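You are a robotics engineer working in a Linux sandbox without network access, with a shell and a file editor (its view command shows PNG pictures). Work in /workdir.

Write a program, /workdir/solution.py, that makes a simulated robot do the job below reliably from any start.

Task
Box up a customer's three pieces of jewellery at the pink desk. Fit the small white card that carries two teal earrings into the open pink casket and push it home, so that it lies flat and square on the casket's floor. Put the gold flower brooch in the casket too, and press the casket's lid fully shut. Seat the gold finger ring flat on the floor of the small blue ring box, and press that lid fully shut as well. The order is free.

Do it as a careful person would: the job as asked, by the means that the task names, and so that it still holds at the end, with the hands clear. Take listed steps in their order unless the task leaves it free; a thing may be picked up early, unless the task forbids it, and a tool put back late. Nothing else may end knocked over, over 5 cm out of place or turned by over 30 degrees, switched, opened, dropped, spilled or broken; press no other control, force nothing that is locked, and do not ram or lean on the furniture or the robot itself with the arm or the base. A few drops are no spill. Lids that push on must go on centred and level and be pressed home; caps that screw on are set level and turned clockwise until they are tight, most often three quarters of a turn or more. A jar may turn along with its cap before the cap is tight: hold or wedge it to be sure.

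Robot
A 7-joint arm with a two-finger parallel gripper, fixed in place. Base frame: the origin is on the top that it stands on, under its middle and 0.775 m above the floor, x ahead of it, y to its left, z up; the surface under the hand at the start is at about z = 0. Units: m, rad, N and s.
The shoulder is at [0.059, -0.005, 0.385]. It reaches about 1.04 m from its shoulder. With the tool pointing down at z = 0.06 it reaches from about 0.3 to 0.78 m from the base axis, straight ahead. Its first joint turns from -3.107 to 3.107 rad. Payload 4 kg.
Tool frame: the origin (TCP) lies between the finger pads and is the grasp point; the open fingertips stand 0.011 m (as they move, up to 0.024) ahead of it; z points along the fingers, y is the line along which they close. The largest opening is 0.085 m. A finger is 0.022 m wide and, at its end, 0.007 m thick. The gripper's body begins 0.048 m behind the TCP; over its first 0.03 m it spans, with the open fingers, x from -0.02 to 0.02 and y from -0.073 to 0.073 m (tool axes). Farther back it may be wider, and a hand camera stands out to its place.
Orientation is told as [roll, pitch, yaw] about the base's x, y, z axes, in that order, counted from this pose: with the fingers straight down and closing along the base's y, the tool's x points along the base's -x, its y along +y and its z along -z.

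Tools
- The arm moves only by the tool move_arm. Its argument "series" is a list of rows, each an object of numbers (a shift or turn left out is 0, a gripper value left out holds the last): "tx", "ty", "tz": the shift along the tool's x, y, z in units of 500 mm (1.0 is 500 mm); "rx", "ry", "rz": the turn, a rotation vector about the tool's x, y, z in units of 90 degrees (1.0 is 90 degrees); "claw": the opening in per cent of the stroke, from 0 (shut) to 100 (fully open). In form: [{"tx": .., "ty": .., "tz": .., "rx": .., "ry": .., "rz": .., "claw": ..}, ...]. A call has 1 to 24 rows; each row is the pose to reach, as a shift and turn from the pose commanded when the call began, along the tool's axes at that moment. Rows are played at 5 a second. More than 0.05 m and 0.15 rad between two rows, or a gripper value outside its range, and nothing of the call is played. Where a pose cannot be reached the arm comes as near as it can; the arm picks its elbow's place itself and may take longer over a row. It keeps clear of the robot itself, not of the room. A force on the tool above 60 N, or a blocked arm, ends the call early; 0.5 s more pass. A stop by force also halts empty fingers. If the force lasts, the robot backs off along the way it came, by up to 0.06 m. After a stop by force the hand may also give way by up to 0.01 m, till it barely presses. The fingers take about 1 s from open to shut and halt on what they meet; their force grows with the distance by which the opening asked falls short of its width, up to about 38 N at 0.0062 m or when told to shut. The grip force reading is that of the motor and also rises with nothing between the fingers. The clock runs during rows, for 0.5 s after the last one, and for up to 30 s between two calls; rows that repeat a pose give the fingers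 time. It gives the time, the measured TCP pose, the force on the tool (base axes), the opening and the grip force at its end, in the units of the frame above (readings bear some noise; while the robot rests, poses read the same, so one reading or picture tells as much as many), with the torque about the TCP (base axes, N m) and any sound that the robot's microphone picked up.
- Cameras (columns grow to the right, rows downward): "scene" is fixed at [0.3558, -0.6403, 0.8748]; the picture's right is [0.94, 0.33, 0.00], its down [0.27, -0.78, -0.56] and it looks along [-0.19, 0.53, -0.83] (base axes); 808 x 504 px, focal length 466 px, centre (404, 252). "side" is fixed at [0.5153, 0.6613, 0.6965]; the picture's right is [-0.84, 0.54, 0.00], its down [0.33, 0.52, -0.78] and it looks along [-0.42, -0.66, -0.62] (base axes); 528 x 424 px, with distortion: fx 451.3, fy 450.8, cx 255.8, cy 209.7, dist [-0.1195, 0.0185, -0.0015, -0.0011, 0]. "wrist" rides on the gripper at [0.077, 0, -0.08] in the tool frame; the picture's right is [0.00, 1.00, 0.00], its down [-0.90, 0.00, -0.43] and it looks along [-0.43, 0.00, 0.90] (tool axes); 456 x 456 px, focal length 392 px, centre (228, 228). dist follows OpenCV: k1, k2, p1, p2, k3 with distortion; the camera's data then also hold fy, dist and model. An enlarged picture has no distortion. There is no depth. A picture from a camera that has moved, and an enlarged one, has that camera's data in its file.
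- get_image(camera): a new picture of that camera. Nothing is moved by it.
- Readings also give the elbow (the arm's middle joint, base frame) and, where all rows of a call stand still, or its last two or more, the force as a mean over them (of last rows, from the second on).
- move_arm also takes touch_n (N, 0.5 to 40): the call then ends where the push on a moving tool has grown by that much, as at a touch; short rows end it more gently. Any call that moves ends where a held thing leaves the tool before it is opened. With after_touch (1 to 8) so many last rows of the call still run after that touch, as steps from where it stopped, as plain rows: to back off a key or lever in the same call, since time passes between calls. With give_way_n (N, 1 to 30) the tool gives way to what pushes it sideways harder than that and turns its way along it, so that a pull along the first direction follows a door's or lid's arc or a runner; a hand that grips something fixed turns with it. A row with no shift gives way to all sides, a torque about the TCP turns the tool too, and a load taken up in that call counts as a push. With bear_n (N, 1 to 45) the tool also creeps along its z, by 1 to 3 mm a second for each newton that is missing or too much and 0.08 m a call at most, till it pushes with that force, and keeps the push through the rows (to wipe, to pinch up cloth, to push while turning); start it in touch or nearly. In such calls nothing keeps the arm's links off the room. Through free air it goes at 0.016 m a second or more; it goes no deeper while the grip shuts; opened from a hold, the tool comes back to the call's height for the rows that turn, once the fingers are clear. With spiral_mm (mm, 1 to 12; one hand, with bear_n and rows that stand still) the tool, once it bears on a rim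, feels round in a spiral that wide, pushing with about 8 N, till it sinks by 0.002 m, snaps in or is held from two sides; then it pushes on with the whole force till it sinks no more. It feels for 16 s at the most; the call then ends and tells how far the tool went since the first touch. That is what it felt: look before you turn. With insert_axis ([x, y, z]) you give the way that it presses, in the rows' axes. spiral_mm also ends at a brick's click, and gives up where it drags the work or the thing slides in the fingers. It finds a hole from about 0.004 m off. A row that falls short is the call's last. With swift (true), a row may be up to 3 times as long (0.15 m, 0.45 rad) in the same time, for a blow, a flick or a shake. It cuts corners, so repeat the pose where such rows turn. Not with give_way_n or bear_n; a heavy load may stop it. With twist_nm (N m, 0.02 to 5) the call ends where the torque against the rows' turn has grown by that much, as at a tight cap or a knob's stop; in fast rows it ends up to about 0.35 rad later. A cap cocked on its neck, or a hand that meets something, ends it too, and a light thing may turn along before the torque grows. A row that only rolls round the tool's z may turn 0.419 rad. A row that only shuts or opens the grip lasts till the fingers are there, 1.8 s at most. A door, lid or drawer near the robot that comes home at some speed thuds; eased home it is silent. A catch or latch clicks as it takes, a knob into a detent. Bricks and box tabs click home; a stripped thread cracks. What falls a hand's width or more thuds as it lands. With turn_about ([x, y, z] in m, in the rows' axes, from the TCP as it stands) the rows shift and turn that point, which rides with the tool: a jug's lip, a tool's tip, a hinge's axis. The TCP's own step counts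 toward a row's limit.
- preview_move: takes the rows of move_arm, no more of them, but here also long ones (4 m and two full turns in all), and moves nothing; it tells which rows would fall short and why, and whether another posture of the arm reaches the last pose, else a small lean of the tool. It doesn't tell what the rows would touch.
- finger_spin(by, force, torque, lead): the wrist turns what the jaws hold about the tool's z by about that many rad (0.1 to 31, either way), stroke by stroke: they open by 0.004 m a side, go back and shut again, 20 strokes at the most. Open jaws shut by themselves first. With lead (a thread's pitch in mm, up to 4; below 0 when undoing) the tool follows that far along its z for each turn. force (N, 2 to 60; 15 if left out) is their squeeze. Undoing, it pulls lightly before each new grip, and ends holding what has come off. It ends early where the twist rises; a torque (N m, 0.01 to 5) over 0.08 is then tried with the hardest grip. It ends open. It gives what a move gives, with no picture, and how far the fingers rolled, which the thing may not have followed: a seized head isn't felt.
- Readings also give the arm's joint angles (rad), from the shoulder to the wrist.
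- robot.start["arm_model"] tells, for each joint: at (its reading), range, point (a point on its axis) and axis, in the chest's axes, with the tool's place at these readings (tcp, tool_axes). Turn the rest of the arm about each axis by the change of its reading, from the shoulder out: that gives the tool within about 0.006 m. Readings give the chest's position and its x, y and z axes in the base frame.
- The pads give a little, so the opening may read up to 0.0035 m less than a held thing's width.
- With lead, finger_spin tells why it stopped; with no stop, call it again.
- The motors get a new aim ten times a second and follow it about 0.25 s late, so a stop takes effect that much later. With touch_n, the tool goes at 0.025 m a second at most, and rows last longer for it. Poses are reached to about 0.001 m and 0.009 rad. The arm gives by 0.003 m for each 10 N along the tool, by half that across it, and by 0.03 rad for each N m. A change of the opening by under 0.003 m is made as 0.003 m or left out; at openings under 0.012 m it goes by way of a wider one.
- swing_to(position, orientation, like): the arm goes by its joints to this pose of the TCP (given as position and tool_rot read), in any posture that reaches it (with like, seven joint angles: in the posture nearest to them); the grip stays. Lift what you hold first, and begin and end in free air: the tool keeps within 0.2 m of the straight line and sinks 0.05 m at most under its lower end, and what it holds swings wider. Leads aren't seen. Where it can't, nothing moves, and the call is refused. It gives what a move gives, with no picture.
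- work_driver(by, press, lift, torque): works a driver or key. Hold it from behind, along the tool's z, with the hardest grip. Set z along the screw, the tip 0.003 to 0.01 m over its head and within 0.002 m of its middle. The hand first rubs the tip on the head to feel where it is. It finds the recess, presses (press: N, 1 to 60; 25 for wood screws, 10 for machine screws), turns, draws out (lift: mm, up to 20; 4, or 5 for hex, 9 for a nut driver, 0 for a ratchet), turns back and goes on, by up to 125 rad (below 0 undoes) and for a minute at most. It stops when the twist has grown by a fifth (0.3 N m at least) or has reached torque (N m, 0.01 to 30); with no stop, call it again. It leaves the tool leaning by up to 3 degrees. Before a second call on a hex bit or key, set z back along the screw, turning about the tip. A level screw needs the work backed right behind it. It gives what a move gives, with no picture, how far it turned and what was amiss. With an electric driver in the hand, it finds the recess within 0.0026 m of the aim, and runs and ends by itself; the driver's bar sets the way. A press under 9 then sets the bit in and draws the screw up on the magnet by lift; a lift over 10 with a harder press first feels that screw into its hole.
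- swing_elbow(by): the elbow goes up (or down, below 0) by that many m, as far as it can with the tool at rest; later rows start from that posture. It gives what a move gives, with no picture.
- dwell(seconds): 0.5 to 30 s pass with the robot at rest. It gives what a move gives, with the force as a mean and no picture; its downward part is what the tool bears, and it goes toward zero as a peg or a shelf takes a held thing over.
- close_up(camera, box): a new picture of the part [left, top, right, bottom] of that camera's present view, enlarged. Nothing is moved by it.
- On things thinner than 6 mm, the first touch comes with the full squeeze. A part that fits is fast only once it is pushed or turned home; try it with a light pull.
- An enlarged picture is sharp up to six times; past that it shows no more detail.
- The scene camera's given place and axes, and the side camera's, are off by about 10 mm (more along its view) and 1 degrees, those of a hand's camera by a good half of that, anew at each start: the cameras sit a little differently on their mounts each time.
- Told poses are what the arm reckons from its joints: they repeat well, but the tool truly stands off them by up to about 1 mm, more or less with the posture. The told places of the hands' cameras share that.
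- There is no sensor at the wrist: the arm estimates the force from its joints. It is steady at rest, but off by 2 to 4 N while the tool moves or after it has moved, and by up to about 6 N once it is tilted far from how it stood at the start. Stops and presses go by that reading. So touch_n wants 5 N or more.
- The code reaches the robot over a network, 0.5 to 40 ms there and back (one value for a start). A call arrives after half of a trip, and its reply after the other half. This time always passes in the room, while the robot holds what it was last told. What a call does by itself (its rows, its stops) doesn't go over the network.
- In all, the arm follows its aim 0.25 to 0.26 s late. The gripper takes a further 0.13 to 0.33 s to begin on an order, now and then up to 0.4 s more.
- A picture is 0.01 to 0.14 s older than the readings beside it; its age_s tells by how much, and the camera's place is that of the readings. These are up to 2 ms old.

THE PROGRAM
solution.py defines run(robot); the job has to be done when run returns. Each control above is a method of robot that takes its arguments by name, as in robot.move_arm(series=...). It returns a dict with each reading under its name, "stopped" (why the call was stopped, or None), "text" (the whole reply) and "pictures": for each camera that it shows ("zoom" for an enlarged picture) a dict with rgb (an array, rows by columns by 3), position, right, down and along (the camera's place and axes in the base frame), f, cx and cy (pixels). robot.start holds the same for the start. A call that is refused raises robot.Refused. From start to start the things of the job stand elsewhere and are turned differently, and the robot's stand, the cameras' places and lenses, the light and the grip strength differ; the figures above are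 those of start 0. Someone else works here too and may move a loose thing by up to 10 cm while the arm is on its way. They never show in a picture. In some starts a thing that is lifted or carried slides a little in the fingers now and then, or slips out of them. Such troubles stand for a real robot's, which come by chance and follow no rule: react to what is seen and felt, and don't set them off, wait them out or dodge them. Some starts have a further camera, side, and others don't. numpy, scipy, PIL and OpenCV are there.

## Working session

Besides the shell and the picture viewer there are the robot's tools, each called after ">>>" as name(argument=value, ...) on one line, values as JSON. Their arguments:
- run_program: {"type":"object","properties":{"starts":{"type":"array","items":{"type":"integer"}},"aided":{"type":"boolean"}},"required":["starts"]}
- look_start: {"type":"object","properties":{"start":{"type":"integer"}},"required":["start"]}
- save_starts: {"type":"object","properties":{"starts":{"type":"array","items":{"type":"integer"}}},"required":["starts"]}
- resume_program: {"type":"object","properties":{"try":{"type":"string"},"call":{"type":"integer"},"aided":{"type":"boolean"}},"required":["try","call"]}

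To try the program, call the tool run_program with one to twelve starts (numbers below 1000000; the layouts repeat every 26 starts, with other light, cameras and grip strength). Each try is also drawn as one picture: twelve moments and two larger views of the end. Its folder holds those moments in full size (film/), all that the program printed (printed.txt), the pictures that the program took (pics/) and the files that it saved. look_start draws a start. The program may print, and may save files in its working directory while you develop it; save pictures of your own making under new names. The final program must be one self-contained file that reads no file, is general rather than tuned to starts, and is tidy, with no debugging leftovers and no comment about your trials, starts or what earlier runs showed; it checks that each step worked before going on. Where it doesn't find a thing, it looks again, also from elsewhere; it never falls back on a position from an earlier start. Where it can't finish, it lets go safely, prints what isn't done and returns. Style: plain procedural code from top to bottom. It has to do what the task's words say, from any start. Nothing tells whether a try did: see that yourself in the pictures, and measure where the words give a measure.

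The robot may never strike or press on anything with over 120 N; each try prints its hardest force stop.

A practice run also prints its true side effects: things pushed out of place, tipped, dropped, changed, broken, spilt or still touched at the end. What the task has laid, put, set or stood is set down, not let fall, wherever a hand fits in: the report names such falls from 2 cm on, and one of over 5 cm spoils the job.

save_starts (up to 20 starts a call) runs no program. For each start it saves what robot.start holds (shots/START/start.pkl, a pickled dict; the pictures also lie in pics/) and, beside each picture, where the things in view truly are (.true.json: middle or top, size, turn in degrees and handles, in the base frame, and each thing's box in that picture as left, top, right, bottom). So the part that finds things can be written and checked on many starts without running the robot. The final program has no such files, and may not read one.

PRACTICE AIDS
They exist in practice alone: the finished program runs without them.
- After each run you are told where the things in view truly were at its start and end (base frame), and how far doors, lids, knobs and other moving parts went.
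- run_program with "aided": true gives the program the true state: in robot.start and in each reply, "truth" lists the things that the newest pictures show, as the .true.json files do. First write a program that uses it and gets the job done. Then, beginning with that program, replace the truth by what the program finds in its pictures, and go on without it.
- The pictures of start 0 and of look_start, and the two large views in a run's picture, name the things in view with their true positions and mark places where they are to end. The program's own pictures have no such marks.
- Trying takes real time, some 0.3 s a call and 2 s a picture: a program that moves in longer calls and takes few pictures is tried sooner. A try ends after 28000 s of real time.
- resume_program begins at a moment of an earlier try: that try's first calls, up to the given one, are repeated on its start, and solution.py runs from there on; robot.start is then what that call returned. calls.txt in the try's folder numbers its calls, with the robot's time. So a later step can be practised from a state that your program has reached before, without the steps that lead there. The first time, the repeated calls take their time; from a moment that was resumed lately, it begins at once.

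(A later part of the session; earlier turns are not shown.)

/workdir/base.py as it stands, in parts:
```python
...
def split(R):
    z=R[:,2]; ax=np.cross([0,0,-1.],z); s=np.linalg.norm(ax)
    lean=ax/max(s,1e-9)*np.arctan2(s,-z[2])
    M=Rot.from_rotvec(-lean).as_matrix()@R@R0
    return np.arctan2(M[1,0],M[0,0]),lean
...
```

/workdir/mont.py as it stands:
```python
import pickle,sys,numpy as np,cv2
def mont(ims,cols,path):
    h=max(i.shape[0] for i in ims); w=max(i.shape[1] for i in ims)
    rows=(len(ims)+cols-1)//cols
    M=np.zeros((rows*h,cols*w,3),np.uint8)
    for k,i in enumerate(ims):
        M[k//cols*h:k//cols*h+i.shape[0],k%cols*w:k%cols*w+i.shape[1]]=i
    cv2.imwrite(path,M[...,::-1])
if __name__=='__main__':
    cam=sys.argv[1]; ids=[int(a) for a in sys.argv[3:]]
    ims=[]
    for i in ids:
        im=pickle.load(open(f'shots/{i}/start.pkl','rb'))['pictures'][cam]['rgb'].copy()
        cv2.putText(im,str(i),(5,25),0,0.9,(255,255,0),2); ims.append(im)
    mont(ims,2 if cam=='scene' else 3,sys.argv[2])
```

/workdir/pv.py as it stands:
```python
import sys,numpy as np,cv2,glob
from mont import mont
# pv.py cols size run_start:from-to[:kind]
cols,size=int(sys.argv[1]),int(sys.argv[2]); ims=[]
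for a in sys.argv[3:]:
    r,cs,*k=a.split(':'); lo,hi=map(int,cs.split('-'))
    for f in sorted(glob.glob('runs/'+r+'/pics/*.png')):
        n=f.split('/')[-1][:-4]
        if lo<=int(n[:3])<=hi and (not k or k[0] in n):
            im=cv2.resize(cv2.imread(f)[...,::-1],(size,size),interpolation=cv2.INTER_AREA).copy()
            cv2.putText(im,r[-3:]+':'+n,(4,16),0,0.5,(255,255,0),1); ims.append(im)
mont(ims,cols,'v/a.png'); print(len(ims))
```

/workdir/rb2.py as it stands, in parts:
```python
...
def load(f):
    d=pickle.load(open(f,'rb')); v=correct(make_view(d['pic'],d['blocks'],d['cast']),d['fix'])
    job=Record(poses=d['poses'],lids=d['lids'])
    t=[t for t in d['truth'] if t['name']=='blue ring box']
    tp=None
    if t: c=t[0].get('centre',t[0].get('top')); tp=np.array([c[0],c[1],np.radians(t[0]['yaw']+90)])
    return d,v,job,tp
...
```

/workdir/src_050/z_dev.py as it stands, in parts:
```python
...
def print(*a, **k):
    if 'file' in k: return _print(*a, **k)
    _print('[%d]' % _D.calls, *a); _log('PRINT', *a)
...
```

```bash
cd /workdir && sed -n 1060,1400p solution.py
```

```text
def find(job, name, looks=30):
    """Find a thing: try where it was last, then its likeliest sightings, then look from elsewhere."""
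    job.poses.pop(name, None)
    job.veiled.discard(name)
    job.looked_from = []
    last = job.last_seen.get(name)
    origin = last[1][:2] if last else job.tcp[:2]
    places = [place for place in lattice(*[np.arange(-0.72, 0.73, 0.12)] * 2)
              if np.linalg.norm(place - ARM_AXIS) < 0.52 and bare_share(job, place, 0.05) > 0.3]
    places.sort(key=lambda place: np.linalg.norm(place - origin))
    places = [job.poses[box][:2] for box in open_boxes(job) if not last] + places
    rejected = []
    for _ in range(looks):
        leads = [(2.0, *last)] if last and not rejected else sightings(job, name)
        leads = [lead for lead in leads if lead[0] > LIKELY and sum(
            np.linalg.norm(lead[2][:2] - spot) < 0.015 for spot in rejected) < (2 if lead[0] > 0.7 else 1)]
        if leads:
            _, base, pose = max(leads, key=lambda lead: lead[0])
            # With a piece in the fingers, the first look is from low down.
            distance, aim = (0.36 if rejected else 0.19, 0.16) if job.held else (0.33, 0.26)
            if look_at(job, np.r_[pose[:2], base], distance, aim) and confirm(job, name, pose, base):
                return
            rejected.append(pose[:2])
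        elif places:
            look_at(job, np.r_[places.pop(0), 0], 0.36, 0.3)
        else:
            break
    raise Missing(f'the {name} was not found')


def colour_cloud(job, name, views):
    """The points in space near a piece's last place that all these views show in its colour."""
    x, y = job.last_seen[name][1][:2]
    steps = np.arange(-0.1, 0.1, 0.002)
    points = lattice(x + steps, y + steps, np.arange(0.002, 0.05, 0.002))
    cells = cells_of(points)
    points = points[job.desk[cells] & (job.heights[1][cells] == 0)]
    masks = [cv2.dilate(colours_of(view)[PIECES[name].colour], None) > 0.5 for view in views]
    shown = np.array([ndimage.map_coordinates(mask, project(view, points).T[::-1], order=0)
                      for view, mask in zip(views, masks)])
    points, shown = points[shown.sum(0) >= 2], shown[:, shown.sum(0) >= 2]
    keep = np.all([seen | hidden(points, view.eye, solids(job) + view.blocks) for view, seen in zip(views, shown)], 0)
    # The hinges and the other pieces are gold too.
    for other, pose in job.poses.items():
        if other in BOXES:
            off_hinge = abs(relative(points, pose) - [BOXES[other].half[0], 0])
            keep &= (off_hinge > [0.005, BOXES[other].half[1]]).any(1)
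        else:
            keep &= (abs(relative(points, pose)) > PIECES[other].half + 0.003).any(1)
    return points[keep]


def sight_askew(job, name):
    """Look from three sides for a piece that doesn't lie flat; gives the points that belong to it."""
    target = np.r_[job.last_seen[name][1][:2], 0.02]
    job.looked_from = []
    views = [job.views[-1] for _ in range(3) if look_at(job, target, 0.3, 0.26)]
    points = colour_cloud(job, name, views) if len(views) > 1 else []
    if len(points) < 30:
        raise Missing(f'the {name} was not found askew either')
    spots = KDTree(points[:, :2])
    radius = min(PIECES[name].half) + 0.003
    middle = points[spots.query_ball_point(points[:, :2], radius, return_length=True).argmax()]
    for _ in range(3):
        near = points[spots.query_ball_point(middle[:2], radius)]
        middle = near.mean(0)
    return near


def follow_box(job, name):
    """Settle a box's pose on its edges as the camera sees them now; tells whether they were there."""
    pose = job.poses[name]
    view = close_view(job, placed(outline(name)[0] * [1.3, 1.3, 1], pose))
    fitted, crisp = fit_edges(view, name, pose, view.blocks + solids(job))
    if crisp < 0.5 or np.linalg.norm(fitted[:2] - pose[:2]) > 0.006:
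        return False
    job.poses[name] = fitted
    job.last_seen[name] = 0.0, fitted
    return True


def refresh(job, name):
    """Measure a thing again from where the camera is; if it can't be seen there, find it.

    A thing that then turns out not to have moved is only veiled from here, and keeps its pose.
    """
    base, pose = job.last_seen[name]
    seen = confirm(job, name, pose, base) if name in PIECES else follow_box(job, name)
    if not seen and name not in job.veiled:
        keep_view(job)
        find(job, name)
        if np.linalg.norm(job.poses[name][:2] - pose[:2]) < 0.005:
            job.veiled.add(name)


def refresh_held_card(job):
    """Measure how the card sits in the fingers."""
    base, pose = held_pose(job)
    view = wide_view(job)
    fitted, crisp = fit_edges(view, 'card', pose, view.blocks[:-1], base, (0.003, 0.003, 0.08))
    if crisp > 0.8:
        job.held.offset[:2] += (fitted - pose)[:2] @ turn('z', pose[2] - job.held.turned)[:2, :2]
        job.held.turned += fitted[2] - pose[2]


def refresh_held_ring(job):
    """Measure how far along the pads the ring sits, from the two arcs that show between them."""
    base, pose = held_pose(job)
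    view = wide_view(job)
    gold = colours_of(view)['gold']
    shifts = np.linspace(-0.015, 0.015, 61)
    centres = np.c_[placed(np.outer(shifts, [1, 0, 0]), pose)[:, :2], 0 * shifts + pose[2]]

    def arc(radius, z, middle):
        points = placed(circle(radius, base + z, 7, middle - 0.6, middle + 0.8), centres)
        return sample(gold, project(view, points)).mean(1)

    near = arc(0.0102, 0.003, 0) - arc(0.0135, 0.0, 0)
    far = arc(0.0088, 0.005, np.pi) - arc(0.0135, 0.006, np.pi)
    scores = np.minimum(near, far)
    if scores.max() > 0.3:
        job.held.offset[0] += shifts[scores > 0.8 * scores.max()].mean()


# ----------------------------------------------------------------------------------- the job

def fingers_on(job, name, angles, opening, height):
    """The tools and TCPs that bring the fingertips to a piece, at these angles and this height over its base."""
    base, pose = job.last_seen[name]
    tools = attitude(*angles.T)
    pinch = np.zeros((len(tools), 3))
    pinch[:, 0] = -0.007 * np.clip(angles[:, 1] / 0.3, -1, 1)
    pinch[:, 2] = fingertip(opening) - 0.003
    tcps = placed(np.array([[PIECES[name].hold, 0, 0]]), pose) - np.einsum('nij,nj->ni', tools, pinch)
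    tcps[:, 2] = base + height + lowest(tools, opening)
    return tools, tcps


def approaches(job, name, tools, tcps, angles):
    """Routes along the tool to a piece; upright ones that begin with the piece in view cost least."""
    base, pose = job.last_seen[name]
    hovers = tcps - HOVER * tools[:, :, 2]
    rim = circle(max(PIECES[name].half), base + 0.004, 8) + [*pose[:2], 0]
    unseen = hidden(rim, (hovers + tools @ LENS)[:, None], solids(job)).mean(1)
    return np.stack([hovers, tcps], 1), 3 * angles[:, 1] ** 2 + 150 * angles[:, 2] ** 2 + 3 * unseen


def grasps(job, name):
    """Ways of taking a piece: the tools, the TCPs as the fingers close, and the angles."""
    piece = PIECES[name]
    headings = np.radians(np.arange(0, 360, 10)) if piece.round else job.last_seen[name][1][2] + np.array([0, np.pi])
    angles = lattice(headings, PITCHES, [0] if piece.round else np.radians([-5, -2.5, 0, 2.5, 5]))
    return *fingers_on(job, name, angles, piece.grip, piece.gap), angles


def hold_of(job, name, tcp, tool):
    """How a piece sits in the fingers when they take it at this pose."""
    base, pose = job.last_seen[name]
    heading = np.arctan2(tool[1, 0], tool[0, 0])
    offset = (np.r_[pose[:2], base] - tcp) @ turn('z', heading) * [1, 0, 1]
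    turned = 0.0 if PIECES[name].round else wrap(pose[2] - heading)
    return Record(name=name, offset=offset, lean=turn('z', -heading) @ tool, turned=turned)


def card_end(job):
    """The sign of the casket's y at the card's end: the one far from the arm, unless the brooch lies there."""
    pose = job.poses['casket']
    far = np.sign((pose[:2] - ARM_AXIS) @ turn('z', pose[2])[:2, 1]) or 1.0
    brooch = job.poses.get('brooch', pose)
    return -far if inside(job, 'casket', brooch) and relative(brooch, pose)[1] * far > 0.01 else far


def placings(job, held):
    """Ways of lowering the piece in the fingers onto the floor of its box."""
    piece = PIECES[held.name]
    box, pose = BOXES[piece.box], job.poses[piece.box]
    # A shift is towards the card's end of the casket; a lapse is the share of the piece's offset left uncorrected.
    if held.name == 'card':
        headings, shifts, lapses = np.array([0, np.pi]) - wrap(2 * held.turned) / 2, [CARD_SHIFT], [0]
    elif held.name == 'brooch':
        headings, shifts, lapses = np.radians(np.arange(0, 360, 10)), [-0.008, -0.002, 0.004], [0]
    else:
        headings, shifts, lapses = np.radians(np.arange(0, 360, 45)), [0.0], [0, 0.33, 0.67, 1]
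    heading, roll, shift, lapse = lattice(pose[2] + headings, np.radians([-2.5, 0, 2.5]), shifts, lapses).T
    tools = turn('z', heading) @ turn('x', roll) @ held.lean
    spots = np.c_[0 * shift, shift * (card_end(job) if piece.box == 'casket' else 0), 0 * shift + box.floor]
    offsets = held.offset * (1 - np.outer(lapse, [1, 0, 0]))
    tcps = placed(spots, pose) - np.einsum('nij,nj->ni', tools, offsets @ held.lean)
    costs = 100 * roll ** 2 + 0.3 * (1 + np.cos(heading - pose[2])) + 0.3 * (lapse * held.offset[0] / RING_PLAY) ** 2
    return tools, np.stack([tcps + LIFT * UP, tcps, tcps + HOVER * UP], 1), costs


def draggings(job, name, shift, hook=False):
    """Ways of drawing a piece this far with the shut fingers, pressed on it or with a corner hooked into it."""
    pitches = PITCHES[abs(PITCHES) > 0.4] if hook else PITCHES
    angles = lattice(np.radians(np.arange(0, 360, 15)), pitches, [0])
    tools, tcps = fingers_on(job, name, angles, 0.0, 0.002 if hook else PIECES[name].height)
    routes, costs = approaches(job, name, tools, tcps, angles)
    if hook:
        # The flat of the fingertips would ride up on the piece rather than draw it.
        costs += 2 * ramp(np.sign(angles[:, 1]) * (tools[:, :, 0] @ shift) / np.linalg.norm(shift), 0, 0.7)
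    return tools, np.concatenate([routes, routes[:, ::-1] + shift], 1), costs


def draw_along(job, shift, bite):
    """From a touch, sink in by the bite and draw the fingers along."""
    straight(job, job.tcp - bite * UP, job.tool)
    straight(job, job.tcp + shift, job.tool, 0.002, touch_n=15)
    straight(job, job.tcp + 0.008 * UP, job.tool)


def drag(job, name, shift, hook=False):
    """Feel down onto a piece with the shut fingers and draw it this far."""
    (_, tcp, _, hover), tool = line_up(job, lambda: draggings(job, name, shift, hook), 0.0, lambda: refresh(job, name))
    if feel(job, tcp + (max(PIECES[name].half) + 0.002) * UP, tool, 0.004, 7):
        raise Trouble(f'the fingers met something over the {name}')
    feel(job, tcp - 0.012 * UP, tool)
    draw_along(job, shift, -0.0015 if hook else 0.001)
    straight(job, hover, tool, 0.01)
    pose = job.last_seen[name][1] + 0.8 * shift
    job.last_seen[name] = level_under(job, name, pose), pose
    job.veiled.discard(name)


def lay_flat(job, name):
    """Draw a piece that has come to rest on edge, leaning or on a rim to where it has room to lie flat."""
    points = sight_askew(job, name)
    x, y, z = points.mean(0)
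    job.last_seen[name] = z, np.array([x, y, job.last_seen[name][1][2]])
    job.veiled.add(name)
    spreads, axes = np.linalg.eigh(np.cov(points[:, :2].T))
    on_edge = name == 'ring' and spreads[0] < 0.45 * spreads[1]
    hook = name == 'ring' and not on_edge
    radius = min(PIECES[name].half)
    ways = np.outer([-1, 1], np.r_[axes[:, 0], 0]) if on_edge else circle(1, 0, 8)
    shifts = np.vstack([share * radius * ways for share in (1.2, 2)])
    flat = np.vstack([np.c_[circle(share * radius, 0, 24), np.full(24, 0.006)] for share in (0.35, 0.7, 1)])
    start = np.array([x, y, 0.015])
    costs = crowding(job, start + shifts, np.eye(3)[None], flat) + 10 * hidden(start + shifts, start, solids(job))
    costs += [20 * np.linalg.norm(shift) + tightness(job, *draggings(job, name, shift, hook), hand_shape(0.0))
              for shift in shifts]
    drag(job, name, shifts[costs.argmin()], hook)


def recover(job, name):
    """Find a piece whose place isn't known; if it isn't lying flat near its last place, look for it askew."""
    with suppress(Missing):
        for _ in range(3 if name in job.last_seen else 0):
            with suppress(Missing):
                return find(job, name, looks=4)
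            lay_flat(job, name)
    return find(job, name)


def way_out(job, name, tools, routes, costs, shape):
    """A short and free way over the desk to where a piece can be taken best."""
    pose = job.last_seen[name][1]
    rim = np.c_[placed(rim_of(name), pose * [0, 0, 1]) + 0.002 * UP, np.full(len(rim_of(name)), 0.003)]
    ways = []
    for shift in np.vstack([circle(length, 0, 12) for length in (0.02, 0.035, 0.055)]):
        path = np.r_[pose[:2], 0] + np.outer([0.33, 0.67, 1], shift)
        cost = 20 * np.linalg.norm(shift) + 6 * crowding(job, path, np.eye(3)[None], rim).mean()
        cost += 10 * np.mean(~job.desk[cells_of(circle(0.05, 0) + path[-1])])
        ways.append((cost + choose(job, tools[::4], routes[::4] + shift, costs[::4], shape)[0], shift))
    return min(ways, key=lambda way: way[0])[1]


def placing_costs(job, name):
    """For each way of taking a piece, the cost of laying it into its box afterwards."""
    tools, tcps, angles = grasps(job, name)
    twists = posture(tcps, tools)[:, 3]
    costs = np.full(len(tools), np.inf)
    for pitch in PITCHES:
        k = np.argmin(abs(angles[:, 1] - pitch) + abs(angles[:, 2]))
        held = hold_of(job, name, tcps[k], tools[k])
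        ways = placings(job, held)
        cost, best = choose(job, *ways, hand_shape(PIECES[name].grip + RELEASE, held))
        if best is not None:
            roll = abs(twists - posture(ways[1][best, -1], ways[0][best])[3])
            costs = np.where(angles[:, 1] == pitch, cost + 0.12 * roll, costs)
    return costs


def make_room(job, name):
    """Draw a piece out into the open if the fingers don't fit round it, or keep failing to take it there."""
    shape = hand_shape(PIECES[name].opening)
    for stuck in (len(job.tried) in STUCK_AFTER or isinstance(job.trouble, FellShort), False):
        tools, tcps, angles = grasps(job, name)
        routes, costs = approaches(job, name, tools, tcps, angles)
        costs += placing_costs(job, name)
        if not stuck and tightness(job, tools, routes, costs, shape) < 1:
            return
        shift = way_out(job, name, tools, routes, costs, shape)
        if tightness(job, *draggings(job, name, shift), hand_shape(0.0)) > 0.7:
            return
        with suppress(FellShort):
            drag(job, name, shift)
        find(job, name)


def pick(job, name):
    """Take a piece from where it lies, in a way that also lets it be laid into its box."""
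    piece = PIECES[name]
    opening = piece.grip + BOX_PLAY if job.last_seen[name][0] else piece.opening
    later = placing_costs(job, name)

    def options():
        tools, tcps, angles = grasps(job, name)
        routes, costs = approaches(job, name, tools, tcps, angles)
        return tools, routes, costs + later

    (_, tcp), tool = line_up(job, options, opening, lambda: refresh(job, name))
    reach = lowest(tool, piece.grip) - lowest(tool, job.opening) + piece.gap - 0.001 * (name == 'card')
    contact = tcp - reach * UP
    raised = touch_down(job, contact, tool)
    if raised > (0.018 if job.tried else 0.003):
        raise Trouble(f'the fingers met something over the {name}')
    # A piece that has been missed before may be propped up on something.
    propped = raised if raised > 0.003 else 0.0
    tcp[2] = contact[2] + (propped or np.clip(raised, -0.0015, 0.001)) + reach
    straight(job, tcp, tool)
    set_fingers(job, 0.0)
    if abs(job.opening - piece.grip) > 0.14 * piece.grip:
        width = job.opening
        set_fingers(job, opening)
        del job.poses[name]
        raise Trouble(f'the fingers closed to {1000 * width:.0f} mm, which is not the {name}')
    job.held = hold_of(job, name, job.tcp - propped * UP, tool)
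    job.taken_at = job.tcp, job.tool
    del job.poses[name]
    job.veiled.discard(name)
    job.laid.discard(name)
    for view in job.views:
        view.peaks[name] = []
    if straight(job, job.tcp + LIFT * tool[:, 2] / tool[2, 2], tool, 0.01):
        raise Trouble(f'the {name} could not be lifted')


def let_go(job):
    """Open the fingers just enough to leave the piece where it stands, and rise from it."""
    name, grip = job.held.name, job.opening
```

```bash
cd /workdir && sed -n 1400,1689p solution.py
```

```text
    name, grip = job.held.name, job.opening
    base, pose = held_pose(job)
    job.last_seen[name] = max(base, 0.0), pose
    job.held = None
    set_fingers(job, min(grip + RELEASE, PIECES[name].grip + BOX_PLAY))
    if job.opening < grip + 0.001:
        set_fingers(job, grip + 0.003)
    straight(job, job.tcp + HOVER * UP, job.tool, 0.008)


def place(job, name):
    """Lower the piece in the fingers onto the floor of its box, push it home and let go."""
    piece = PIECES[name]
    box = BOXES[piece.box]

    def look():
        if name == 'card':
            refresh_held_card(job)
        elif name == 'ring':
            refresh_held_ring(job)
        refresh(job, piece.box)

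    (_, tcp, _), tool = line_up(job, lambda: placings(job, job.held), job.opening + RELEASE, look)
    if not feel(job, tcp + 0.006 * UP, tool, 0.004, 7):
        straight(job, tcp - 0.005 * UP, tool, 0.001, touch_n=6)
    if job.tcp[2] > tcp[2] + 0.0065:
        raise Trouble(f'the {name} did not reach the floor of the {piece.box}')
    if name == 'card':
        inward = turn('z', job.poses['casket'][2])[:, 1] * card_end(job) * (CARD_HOME - CARD_SHIFT)
        straight(job, job.tcp + 0.002 * UP, tool)
        straight(job, job.tcp + inward, tool, 0.002)
    if piece.push:
        straight(job, job.tcp - 0.012 * UP, tool, 0.001, touch_n=piece.push)
    let_go(job)
    job.last_seen[name] = box.floor, job.last_seen[name][1]
    job.laid.add(name)


def lies_well(job, name):
    """Look whether a piece lies on the floor of its box; the card must be square and off the brooch."""
    piece = PIECES[name]
    refresh(job, name)
    base, pose = job.last_seen[name]
    if base != BOXES[piece.box].floor:
        return False
    refresh(job, piece.box)
    if name == 'card':
        askew = abs(wrap(2 * (pose[2] - job.poses[piece.box][2]))) / 2
        apart = np.linalg.norm(np.maximum(abs(relative(job.poses.get('brooch', pose + 1), pose)) - piece.half, 0))
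        if askew > np.radians(3) or apart < PIECES['brooch'].half[0] - 0.008:
            return False
    return inside(job, piece.box, pose, min(piece.half) - 0.004)


def shove(job, name, stroke, look, beyond=0.0):
    """Lower the shut fingers to a box's floor and push along the stroke, which is in the box's frame."""
    def options():
        pose = job.poses[name]
        ends = placed(np.c_[stroke(), [0, 0]], pose)
        way = (ends[1] - ends[0]) / np.linalg.norm(ends[1] - ends[0])
        heading, pitch, roll = lattice(pose[2] + np.radians([0, 90, 180, 270]), LEANS, LEANS).T
        tools = attitude(heading, pitch, roll)
        first, last = ends[:, None] + shut_fingers(tools, way) + (BOXES[name].floor + 0.002) * UP
        costs = 3 * (pitch ** 2 + roll ** 2) + 0.3 * (1 + np.cos(heading - pose[2]))
        return tools, np.stack([first + HOVER * UP, first, last, last + HOVER * UP], 1), costs

    (_, first, last, _), tool = line_up(job, options, 0.0, look)
    way = (last - first) / np.linalg.norm(last - first)
    if not feel(job, first, tool, 0.004, 7):
        feel(job, last + beyond * way, tool, 0.003, 8)
        straight(job, job.tcp - 0.003 * way, tool)
    straight(job, job.tcp + HOVER * UP, tool, 0.01)


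def nudge_brooch(job):
    """Slide the brooch to one end of the casket, to make room for the card."""
    box, radius = BOXES['casket'], PIECES['brooch'].half[0]
    goal = WALL + radius + 0.0015 - box.half[1]

    def brooch_at():
        return relative(job.poses['brooch'], job.poses['casket']) * [1, card_end(job)]

    def stroke():
        x, y = brooch_at()
        return np.array([[x, y + radius + 0.007], [x, goal + radius]]) * [1, card_end(job)]

    for _ in range(3):
        if brooch_at()[1] < goal + 0.005:
            return
        shove(job, 'casket', stroke, lambda: (refresh(job, 'brooch'), refresh(job, 'casket')))
        expected = placed(np.array([[brooch_at()[0], card_end(job) * goal, 0]]), job.poses['casket'])[0]
        job.last_seen['brooch'] = box.floor, expected
        job.veiled.discard('brooch')
        if not lies_well(job, 'brooch'):
            raise Trouble('the brooch is not in the casket')
    raise Trouble('the brooch would not slide aside')


def centre_ring(job):
    """Draw the ring to the middle of its box, where it has no wall to lean on."""
    for _ in range(3):
        ring, box = job.last_seen['ring'][1], job.poses['ring box']
        if abs(relative(ring, box)).max() < RING_PLAY:
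            return
        drag(job, 'ring', np.r_[box[:2] - ring[:2], 0], hook=True)
        find(job, 'ring box')
        if not lies_well(job, 'ring'):
            raise Trouble('the ring is not in the ring box')
    raise Trouble('the ring would not come to the middle of its box')


def free_ring(job):
    """If the ring lies close behind the lid of its box, slide the empty box a little away from it."""
    x, y = relative(job.poses['ring'], job.poses['ring box'])
    inner = BOXES['ring box'].half[0] - WALL
    if inner < x < 0.075 and abs(y) < 0.055 and 'ring box' not in job.slid:
        shove(job, 'ring box', lambda: [[-PAD_HALF, 0], [-inner, 0]], lambda: refresh(job, 'ring box'), BOX_SLIDE)
        pose = job.poses['ring box']
        job.slid['ring box'] = -BOX_SLIDE * turn('z', pose[2])[:, 0]
        job.last_seen['ring box'] = 0.0, pose + job.slid['ring box']
        find(job, 'ring box')
        find(job, 'ring')


def pack(job, name):
    """Put a piece into its box, unless it lies well there already, and check the outcome."""
    piece = PIECES[name]
    if job.held and len(job.tried) > 1:
        put_back(job)
    if piece.box not in job.poses or job.tried:
        find(job, piece.box)
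    if not job.held:
        if name not in job.poses:
            recover(job, name)
        if name == 'ring':
            free_ring(job)
        may_stay = job.last_seen[name][0] and (name != 'card' or name in job.laid)
        if not (may_stay and lies_well(job, name)):
            if not job.last_seen[name][0]:
                make_room(job, name)
            pick(job, name)
    if job.held:
        place(job, name)
        if not lies_well(job, name):
            raise Trouble(f'the {name} does not lie well in the {piece.box}')
    if name == 'brooch':
        nudge_brooch(job)
    elif name == 'ring':
        centre_ring(job)


def shut(job, name):
    """Swing a lid over with the shut fingers, draw a slid box back, press the lid home and check its height."""
    box = BOXES[name]
    if name not in job.poses:
        find(job, name)

    def options():
        pose = job.poses[name]
        headings = pose[2] + np.radians([0, 90, 150, 165, 180, 195, 210, 270])
        heading, pitch, roll = lattice(headings, LEANS, LEANS).T
        tools = attitude(heading, pitch, roll)
        hinge, lid_axes = lid_frame(box, np.linspace(LID_OPEN, 0.15, 9))
        arc = hinge + lid_axes @ [-1.5 * box.half[0], 0, box.lid]
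        behind = arc[0] + [0.015, 0, 0]
        way = placed(np.vstack([behind + [0, 0, HOVER], behind, arc]), pose)
        backward = turn('z', pose[2])[:, 0]
        costs = 5 * (pitch ** 2 + roll ** 2) + 0.5 * (1 + np.cos(heading - pose[2]))
        costs += 3 * ramp(tools[:, :, 2] @ backward, 0, 0.3)
        return tools, way + shut_fingers(tools, -backward)[:, None], costs

    route, tool = line_up(job, options, 0.0, lambda: refresh(job, name), without=name)
    if feel(job, route[1], tool, 0.005, 7):
        raise Trouble(f'the fingers met something behind the lid of the {name}')
    arc = np.vstack([np.linspace(a, b, 4)[1:] for a, b in zip(route[1:], route[2:])])
    for tcps in (arc[:12], arc[12:]):
        play(job, tcps, np.array([tool] * len(tcps)), touch_n=12)
    top = box.rim + 0.001 + box.lid
    below = np.r_[route[-1, :2], top + lowest(tool, 0) - 0.015]
    if name in job.slid and straight(job, below, tool, 0.001, touch_n=LID_PUSHES[0]):
        back = -job.slid.pop(name)
        draw_along(job, back, 0.001)
        below += back
        settle(job, name, 0.0, job.poses[name] + back)
    for force in LID_PUSHES:
        pressed = straight(job, below, tool, 0.001, touch_n=force)
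        if pressed and -0.005 < job.tcp[2] - lowest(job.tool, 0) - top < 0.0012:
            job.lids[name] = 0.0
            break
    straight(job, job.tcp + HOVER * UP, tool, 0.01)
    if job.lids[name]:
        raise Trouble(f'the lid of the {name} is not shut')


def back_off(job):
    """After trouble, draw the hand up out of whatever it is near, and unwind the arm if it is twisted."""
    if job.tcp[2] < 0.12:
        straight(job, job.tcp + 0.02 * UP, job.tool, 0.005, touch_n=15)
        straight(job, job.tcp - 0.05 * job.tool[:, 2], job.tool, 0.01, touch_n=15)
    if abs(job.joints[4]) > 2.0:
        unwind(job)


def put_back(job):
    """Set the piece in the fingers down where it was taken from."""
    tcp, tool = job.taken_at
    travel(job, tcp + HOVER * UP, tool)
    feel(job, tcp - 0.003 * UP, tool, 0.003)
    let_go(job)


def attempt(job, step, *names, tries=8):
    """Carry out a step, afresh and in another way after each trouble; tells whether it was done."""
    job.tried, job.trouble = [], None
    while tries > 0:
        job.chosen = None
        job.veiled.clear()
        try:
            step(job, *names)
            return True
        except Trouble as trouble:
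            print(f'{step.__name__}: {trouble}')
            job.trouble = trouble
            tries -= 3 if isinstance(trouble, Missing) else 1
            if job.chosen is not None:
                job.tried.append(job.chosen)
        try:
            back_off(job)
        except Trouble as trouble:
            print(f'{step.__name__}: {trouble}')
    return False


def withdraw(job):
    """Raise the hand clear of everything."""
    start = posture(job.tcp, job.tool)
    start[2] = max(start[2], 0.28)
    travel(job, *tool_pose(start))


def new_job(robot):
    """All that is known about the robot and the desk, kept up to date as the job goes on."""
    job = Record(
        robot=robot,
        fix=np.zeros(6),                          # the wrist camera's calibration
        cast=np.zeros(3, np.float32),             # the colour cast of its pictures
        views=[],                                 # the pictures kept for searching
        heights=[],                               # the map of the clutter
        poses={},                                 # the things whose place is known
        last_seen={},                             # for each thing, the level it lay on and its pose
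        looked_from=[],                           # where the camera has been in the present search
        veiled=set(),                             # things that can't be seen from the working pose
        lids={name: LID_OPEN for name in BOXES},
        held=None,                                # the piece in the fingers and how it sits there
        taken_at=None,                            # the tool's pose when it took that piece
        laid=set(),                               # the pieces that the hand has laid into their box
        slid={},                                  # how far a box has been slid out of the way
        chosen=None,                              # how the hand is held in the present try
        tried=[],                                 # how it was held in the failed tries at this step
        trouble=None)                             # what ended the last of them
    note(job, robot.start)
    recarve(job)
    return job


def run(robot):
    job = new_job(robot)
    if not attempt(job, survey, tries=2):
        print('Not done: the desk could not be surveyed, so nothing was packed.')
        return
    for box in BOXES:
        attempt(job, find, box, tries=1)
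    recarve(job)
    for name in PIECES:
        attempt(job, find, name, tries=1)
    undone = []
    for box in BOXES:
        missing = []
        for name, piece in PIECES.items():
            if piece.box == box and not attempt(job, pack, name):
                missing.append(f'the {name} is not packed')
                if job.held:
                    attempt(job, put_back, tries=2)
        if missing or not attempt(job, shut, box, tries=2):
            undone += missing + [f'the {box} is not shut']
    attempt(job, withdraw, tries=2)
    if undone:
        print('Not done: ' + '; '.join(undone) + '.')
    else:
        print('All three pieces are packed and both lids are shut.')
```

```bash
cd /workdir && cmp solution.py sol_051.py && echo same && python3 - <<'E'
import glob,json,numpy as np
for r in ['051_start609','051_start610','052_start617','052_start620','053_start624','053_start625','053_start92847','051_start608']:
    print('==',r)
    out=[]
    for f in sorted(glob.glob(f'runs/{r}/pics/*zoom.json')):
        d=json.load(open(f))
        p=np.array(d['position']);R=np.array([d['right'],d['down'],d['along']]).T
        import cv2
        h,w=cv2.imread(f[:-4]+'png').shape[:2]
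        v=R@np.array([(w/2-d['cx'])/d['f'],(h/2-d['cy'])/d['f'],1]); q=p+v*(0.005-p[2])/v[2]
        out.append(f"{f.split('/')[-1][:3]}({q[0]:.3f},{q[1]:.3f})")
    print(' '.join(out))
E
```

```text
same
== 051_start609
042(0.407,-0.187) 046(0.297,-0.071) 049(0.194,-0.224) 054(0.271,0.299) 061(0.284,-0.351) 068(0.190,-0.222) 082(0.405,-0.184) 093(0.405,-0.184) 094(0.405,-0.183) 102(0.399,-0.215) 118(0.279,0.295) 135(0.295,-0.073) 138(0.271,0.296) 142(0.273,0.298) 146(0.224,0.254) 151(0.229,0.245) 166(0.283,-0.103) 174(0.294,-0.101) 175(0.295,-0.093) 181(0.294,-0.098) 182(0.299,-0.099) 189(0.267,-0.073) 190(0.296,-0.097) 198(0.265,-0.342) 212(0.321,-0.089) 224(0.301,-0.100) 225(0.340,-0.056) 235(0.325,-0.013)
== 051_start610
050(0.406,-0.187) 056(0.294,-0.069) 060(0.180,-0.236) 063(0.154,0.156) 068(0.252,-0.259) 074(0.176,-0.237) 088(0.406,-0.191) 094(0.177,-0.230) 098(0.179,-0.233) 102(0.122,-0.244) 106(0.126,-0.245) 121(0.406,-0.188) 132(0.406,-0.189) 133(0.405,-0.188) 146(0.405,-0.228) 160(0.165,0.156) 174(0.303,-0.080) 182(0.293,-0.100) 183(0.318,-0.054) 189(0.290,-0.100) 190(0.298,-0.101) 197(0.263,-0.074) 198(0.293,-0.096) 205(0.252,-0.267) 220(0.301,-0.109) 233(0.294,-0.110) 234(0.290,-0.093) 242(0.326,-0.013)
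== 052_start617
048(0.401,-0.186) 052(0.288,-0.073) 056(0.364,-0.154) 062(0.255,0.042) 068(0.230,-0.277) 075(0.359,-0.160) 092(0.400,-0.186) 103(0.401,-0.186) 104(0.400,-0.186) 114(0.407,-0.210) 129(0.259,0.042) 145(0.296,-0.084) 153(0.293,-0.090) 154(0.286,-0.073) 161(0.294,-0.091) 162(0.301,-0.088) 169(0.268,-0.065) 170(0.300,-0.086) 180(0.219,-0.285) 194(0.286,-0.076) 197(0.226,-0.280) 203(0.230,-0.276) 207(0.274,-0.244) 211(0.260,-0.249) 225(0.330,-0.081) 237(0.304,-0.094) 238(0.352,-0.047) 248(0.322,-0.014)
== 052_start620
045(0.147,-0.420) 049(0.103,-0.279) 052(0.009,-0.332) 057(0.237,-0.122) 062(0.003,-0.196) 068(0.015,-0.326) 083(0.147,-0.421) 087(0.013,-0.327) 090(0.008,-0.332) 093(0.057,-0.283) 098(0.060,-0.281) 113(0.144,-0.418) 124(0.145,-0.417) 125(0.144,-0.416) 132(0.157,-0.441) 149(0.232,-0.122) 163(0.142,-0.271) 171(0.135,-0.269) 172(0.139,-0.254) 178(0.134,-0.268) 179(0.142,-0.281) 186(0.134,-0.231) 187(0.141,-0.265) 196(-0.008,-0.187) 209(0.146,-0.249) 214(-0.007,-0.194) 229(0.014,-0.199) 235(0.012,-0.205) 250(0.133,-0.275) 262(0.125,-0.285) 263(0.122,-0.272) 271(0.217,-0.230)
== 053_start624
042(0.401,-0.191) 046(0.287,-0.066) 049(0.303,-0.460) 057(0.209,0.271) 066(0.208,-0.373) 072(0.303,-0.462) 089(0.395,-0.186) 100(0.396,-0.186) 101(0.396,-0.185) 109(0.401,-0.230) 125(0.215,0.269) 140(0.286,-0.067) 146(0.208,0.270) 149(0.211,0.273) 152(0.295,0.304) 156(0.295,0.300) 172(0.281,-0.105) 179(0.291,-0.096) 180(0.291,-0.086) 187(0.287,-0.094) 188(0.303,-0.100) 195(0.260,-0.068) 196(0.293,-0.089) 204(0.206,-0.375) 217(0.287,-0.119) 229(0.293,-0.102) 230(0.290,-0.083) 237(0.321,-0.007)
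== 053_start625
046(0.151,-0.428) 051(0.089,-0.270) 054(0.027,-0.315) 061(0.286,-0.181) 066(-0.046,-0.181) 072(0.017,-0.324) 085(0.149,-0.422) 097(0.152,-0.424) 098(0.150,-0.423) 105(0.120,-0.451) 121(0.294,-0.200) 137(0.157,-0.253) 142(0.282,-0.193) 146(0.275,-0.190) 149(0.209,-0.217) 153(0.210,-0.214) 160(0.235,-0.199) 176(0.172,-0.256) 184(0.134,-0.265) 185(0.221,-0.246) 192(0.127,-0.260) 193(0.134,-0.281) 199(0.127,-0.235) 200(0.134,-0.272) 208(-0.047,-0.199) 223(0.136,-0.290) 235(0.121,-0.282) 236(0.150,-0.274) 243(0.230,-0.238)
== 053_start92847
046(0.145,-0.418) 050(0.090,-0.277) 055(0.017,-0.319) 060(0.288,-0.190) 065(-0.053,-0.183) 072(0.019,-0.311) 088(0.144,-0.414) 099(0.144,-0.416) 100(0.143,-0.414) 107(0.125,-0.450) 124(0.279,-0.186) 139(0.152,-0.246) 142(0.281,-0.182) 147(0.285,-0.181) 151(0.212,-0.221) 155(0.214,-0.222) 162(0.224,-0.219) 178(0.183,-0.253) 186(0.142,-0.255) 187(0.243,-0.245) 193(0.137,-0.252) 194(0.142,-0.277) 201(0.136,-0.229) 202(0.144,-0.266) 209(-0.052,-0.189) 224(0.134,-0.287) 236(0.130,-0.274) 237(0.146,-0.268) 245(0.224,-0.232)
== 051_start608
046(0.399,-0.185) 050(0.291,-0.064) 053(0.265,-0.223) 058(0.291,0.184) 065(0.322,-0.261) 071(0.268,-0.220) 084(0.397,-0.181) 096(0.399,-0.181) 097(0.399,-0.180) 105(0.398,-0.232) 120(0.292,0.189) 133(0.296,-0.061) 138(0.300,0.181) 145(0.296,0.186) 148(0.236,0.146) 153(0.242,0.144) 165(0.289,-0.089) 173(0.292,-0.095) 174(0.289,-0.074) 181(0.290,-0.094) 182(0.303,-0.097) 189(0.263,-0.071) 190(0.294,-0.084) 198(0.318,-0.268) 213(0.299,-0.109) 226(0.296,-0.109) 227(0.292,-0.090) 234(0.328,-0.007)
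```

```bash
cd /workdir && python3 pv.py 8 190 051_start609:118-146:zoom 053_start624:125-152:zoom 053_start625:121-149:zoom 053_start92847:124-151:zoom 051_start610:74-102:zoom 052_start620:68-93:zoom 052_start617:180-207:zoom 051_start608:120-148:zoom
```

```text
40
```

View /workdir/v/a.png

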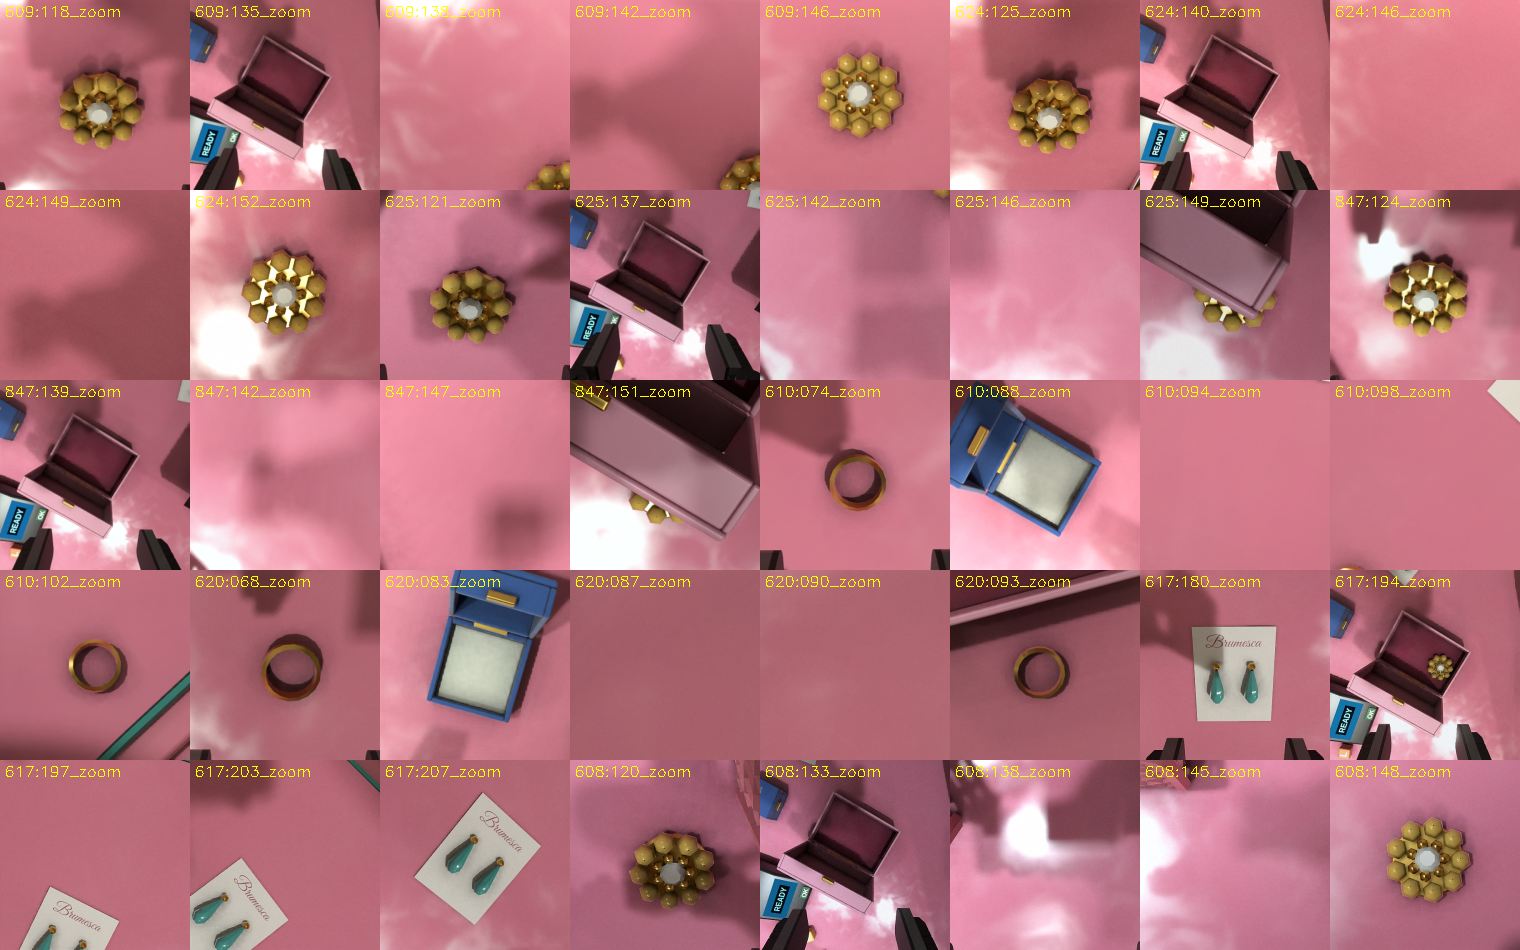

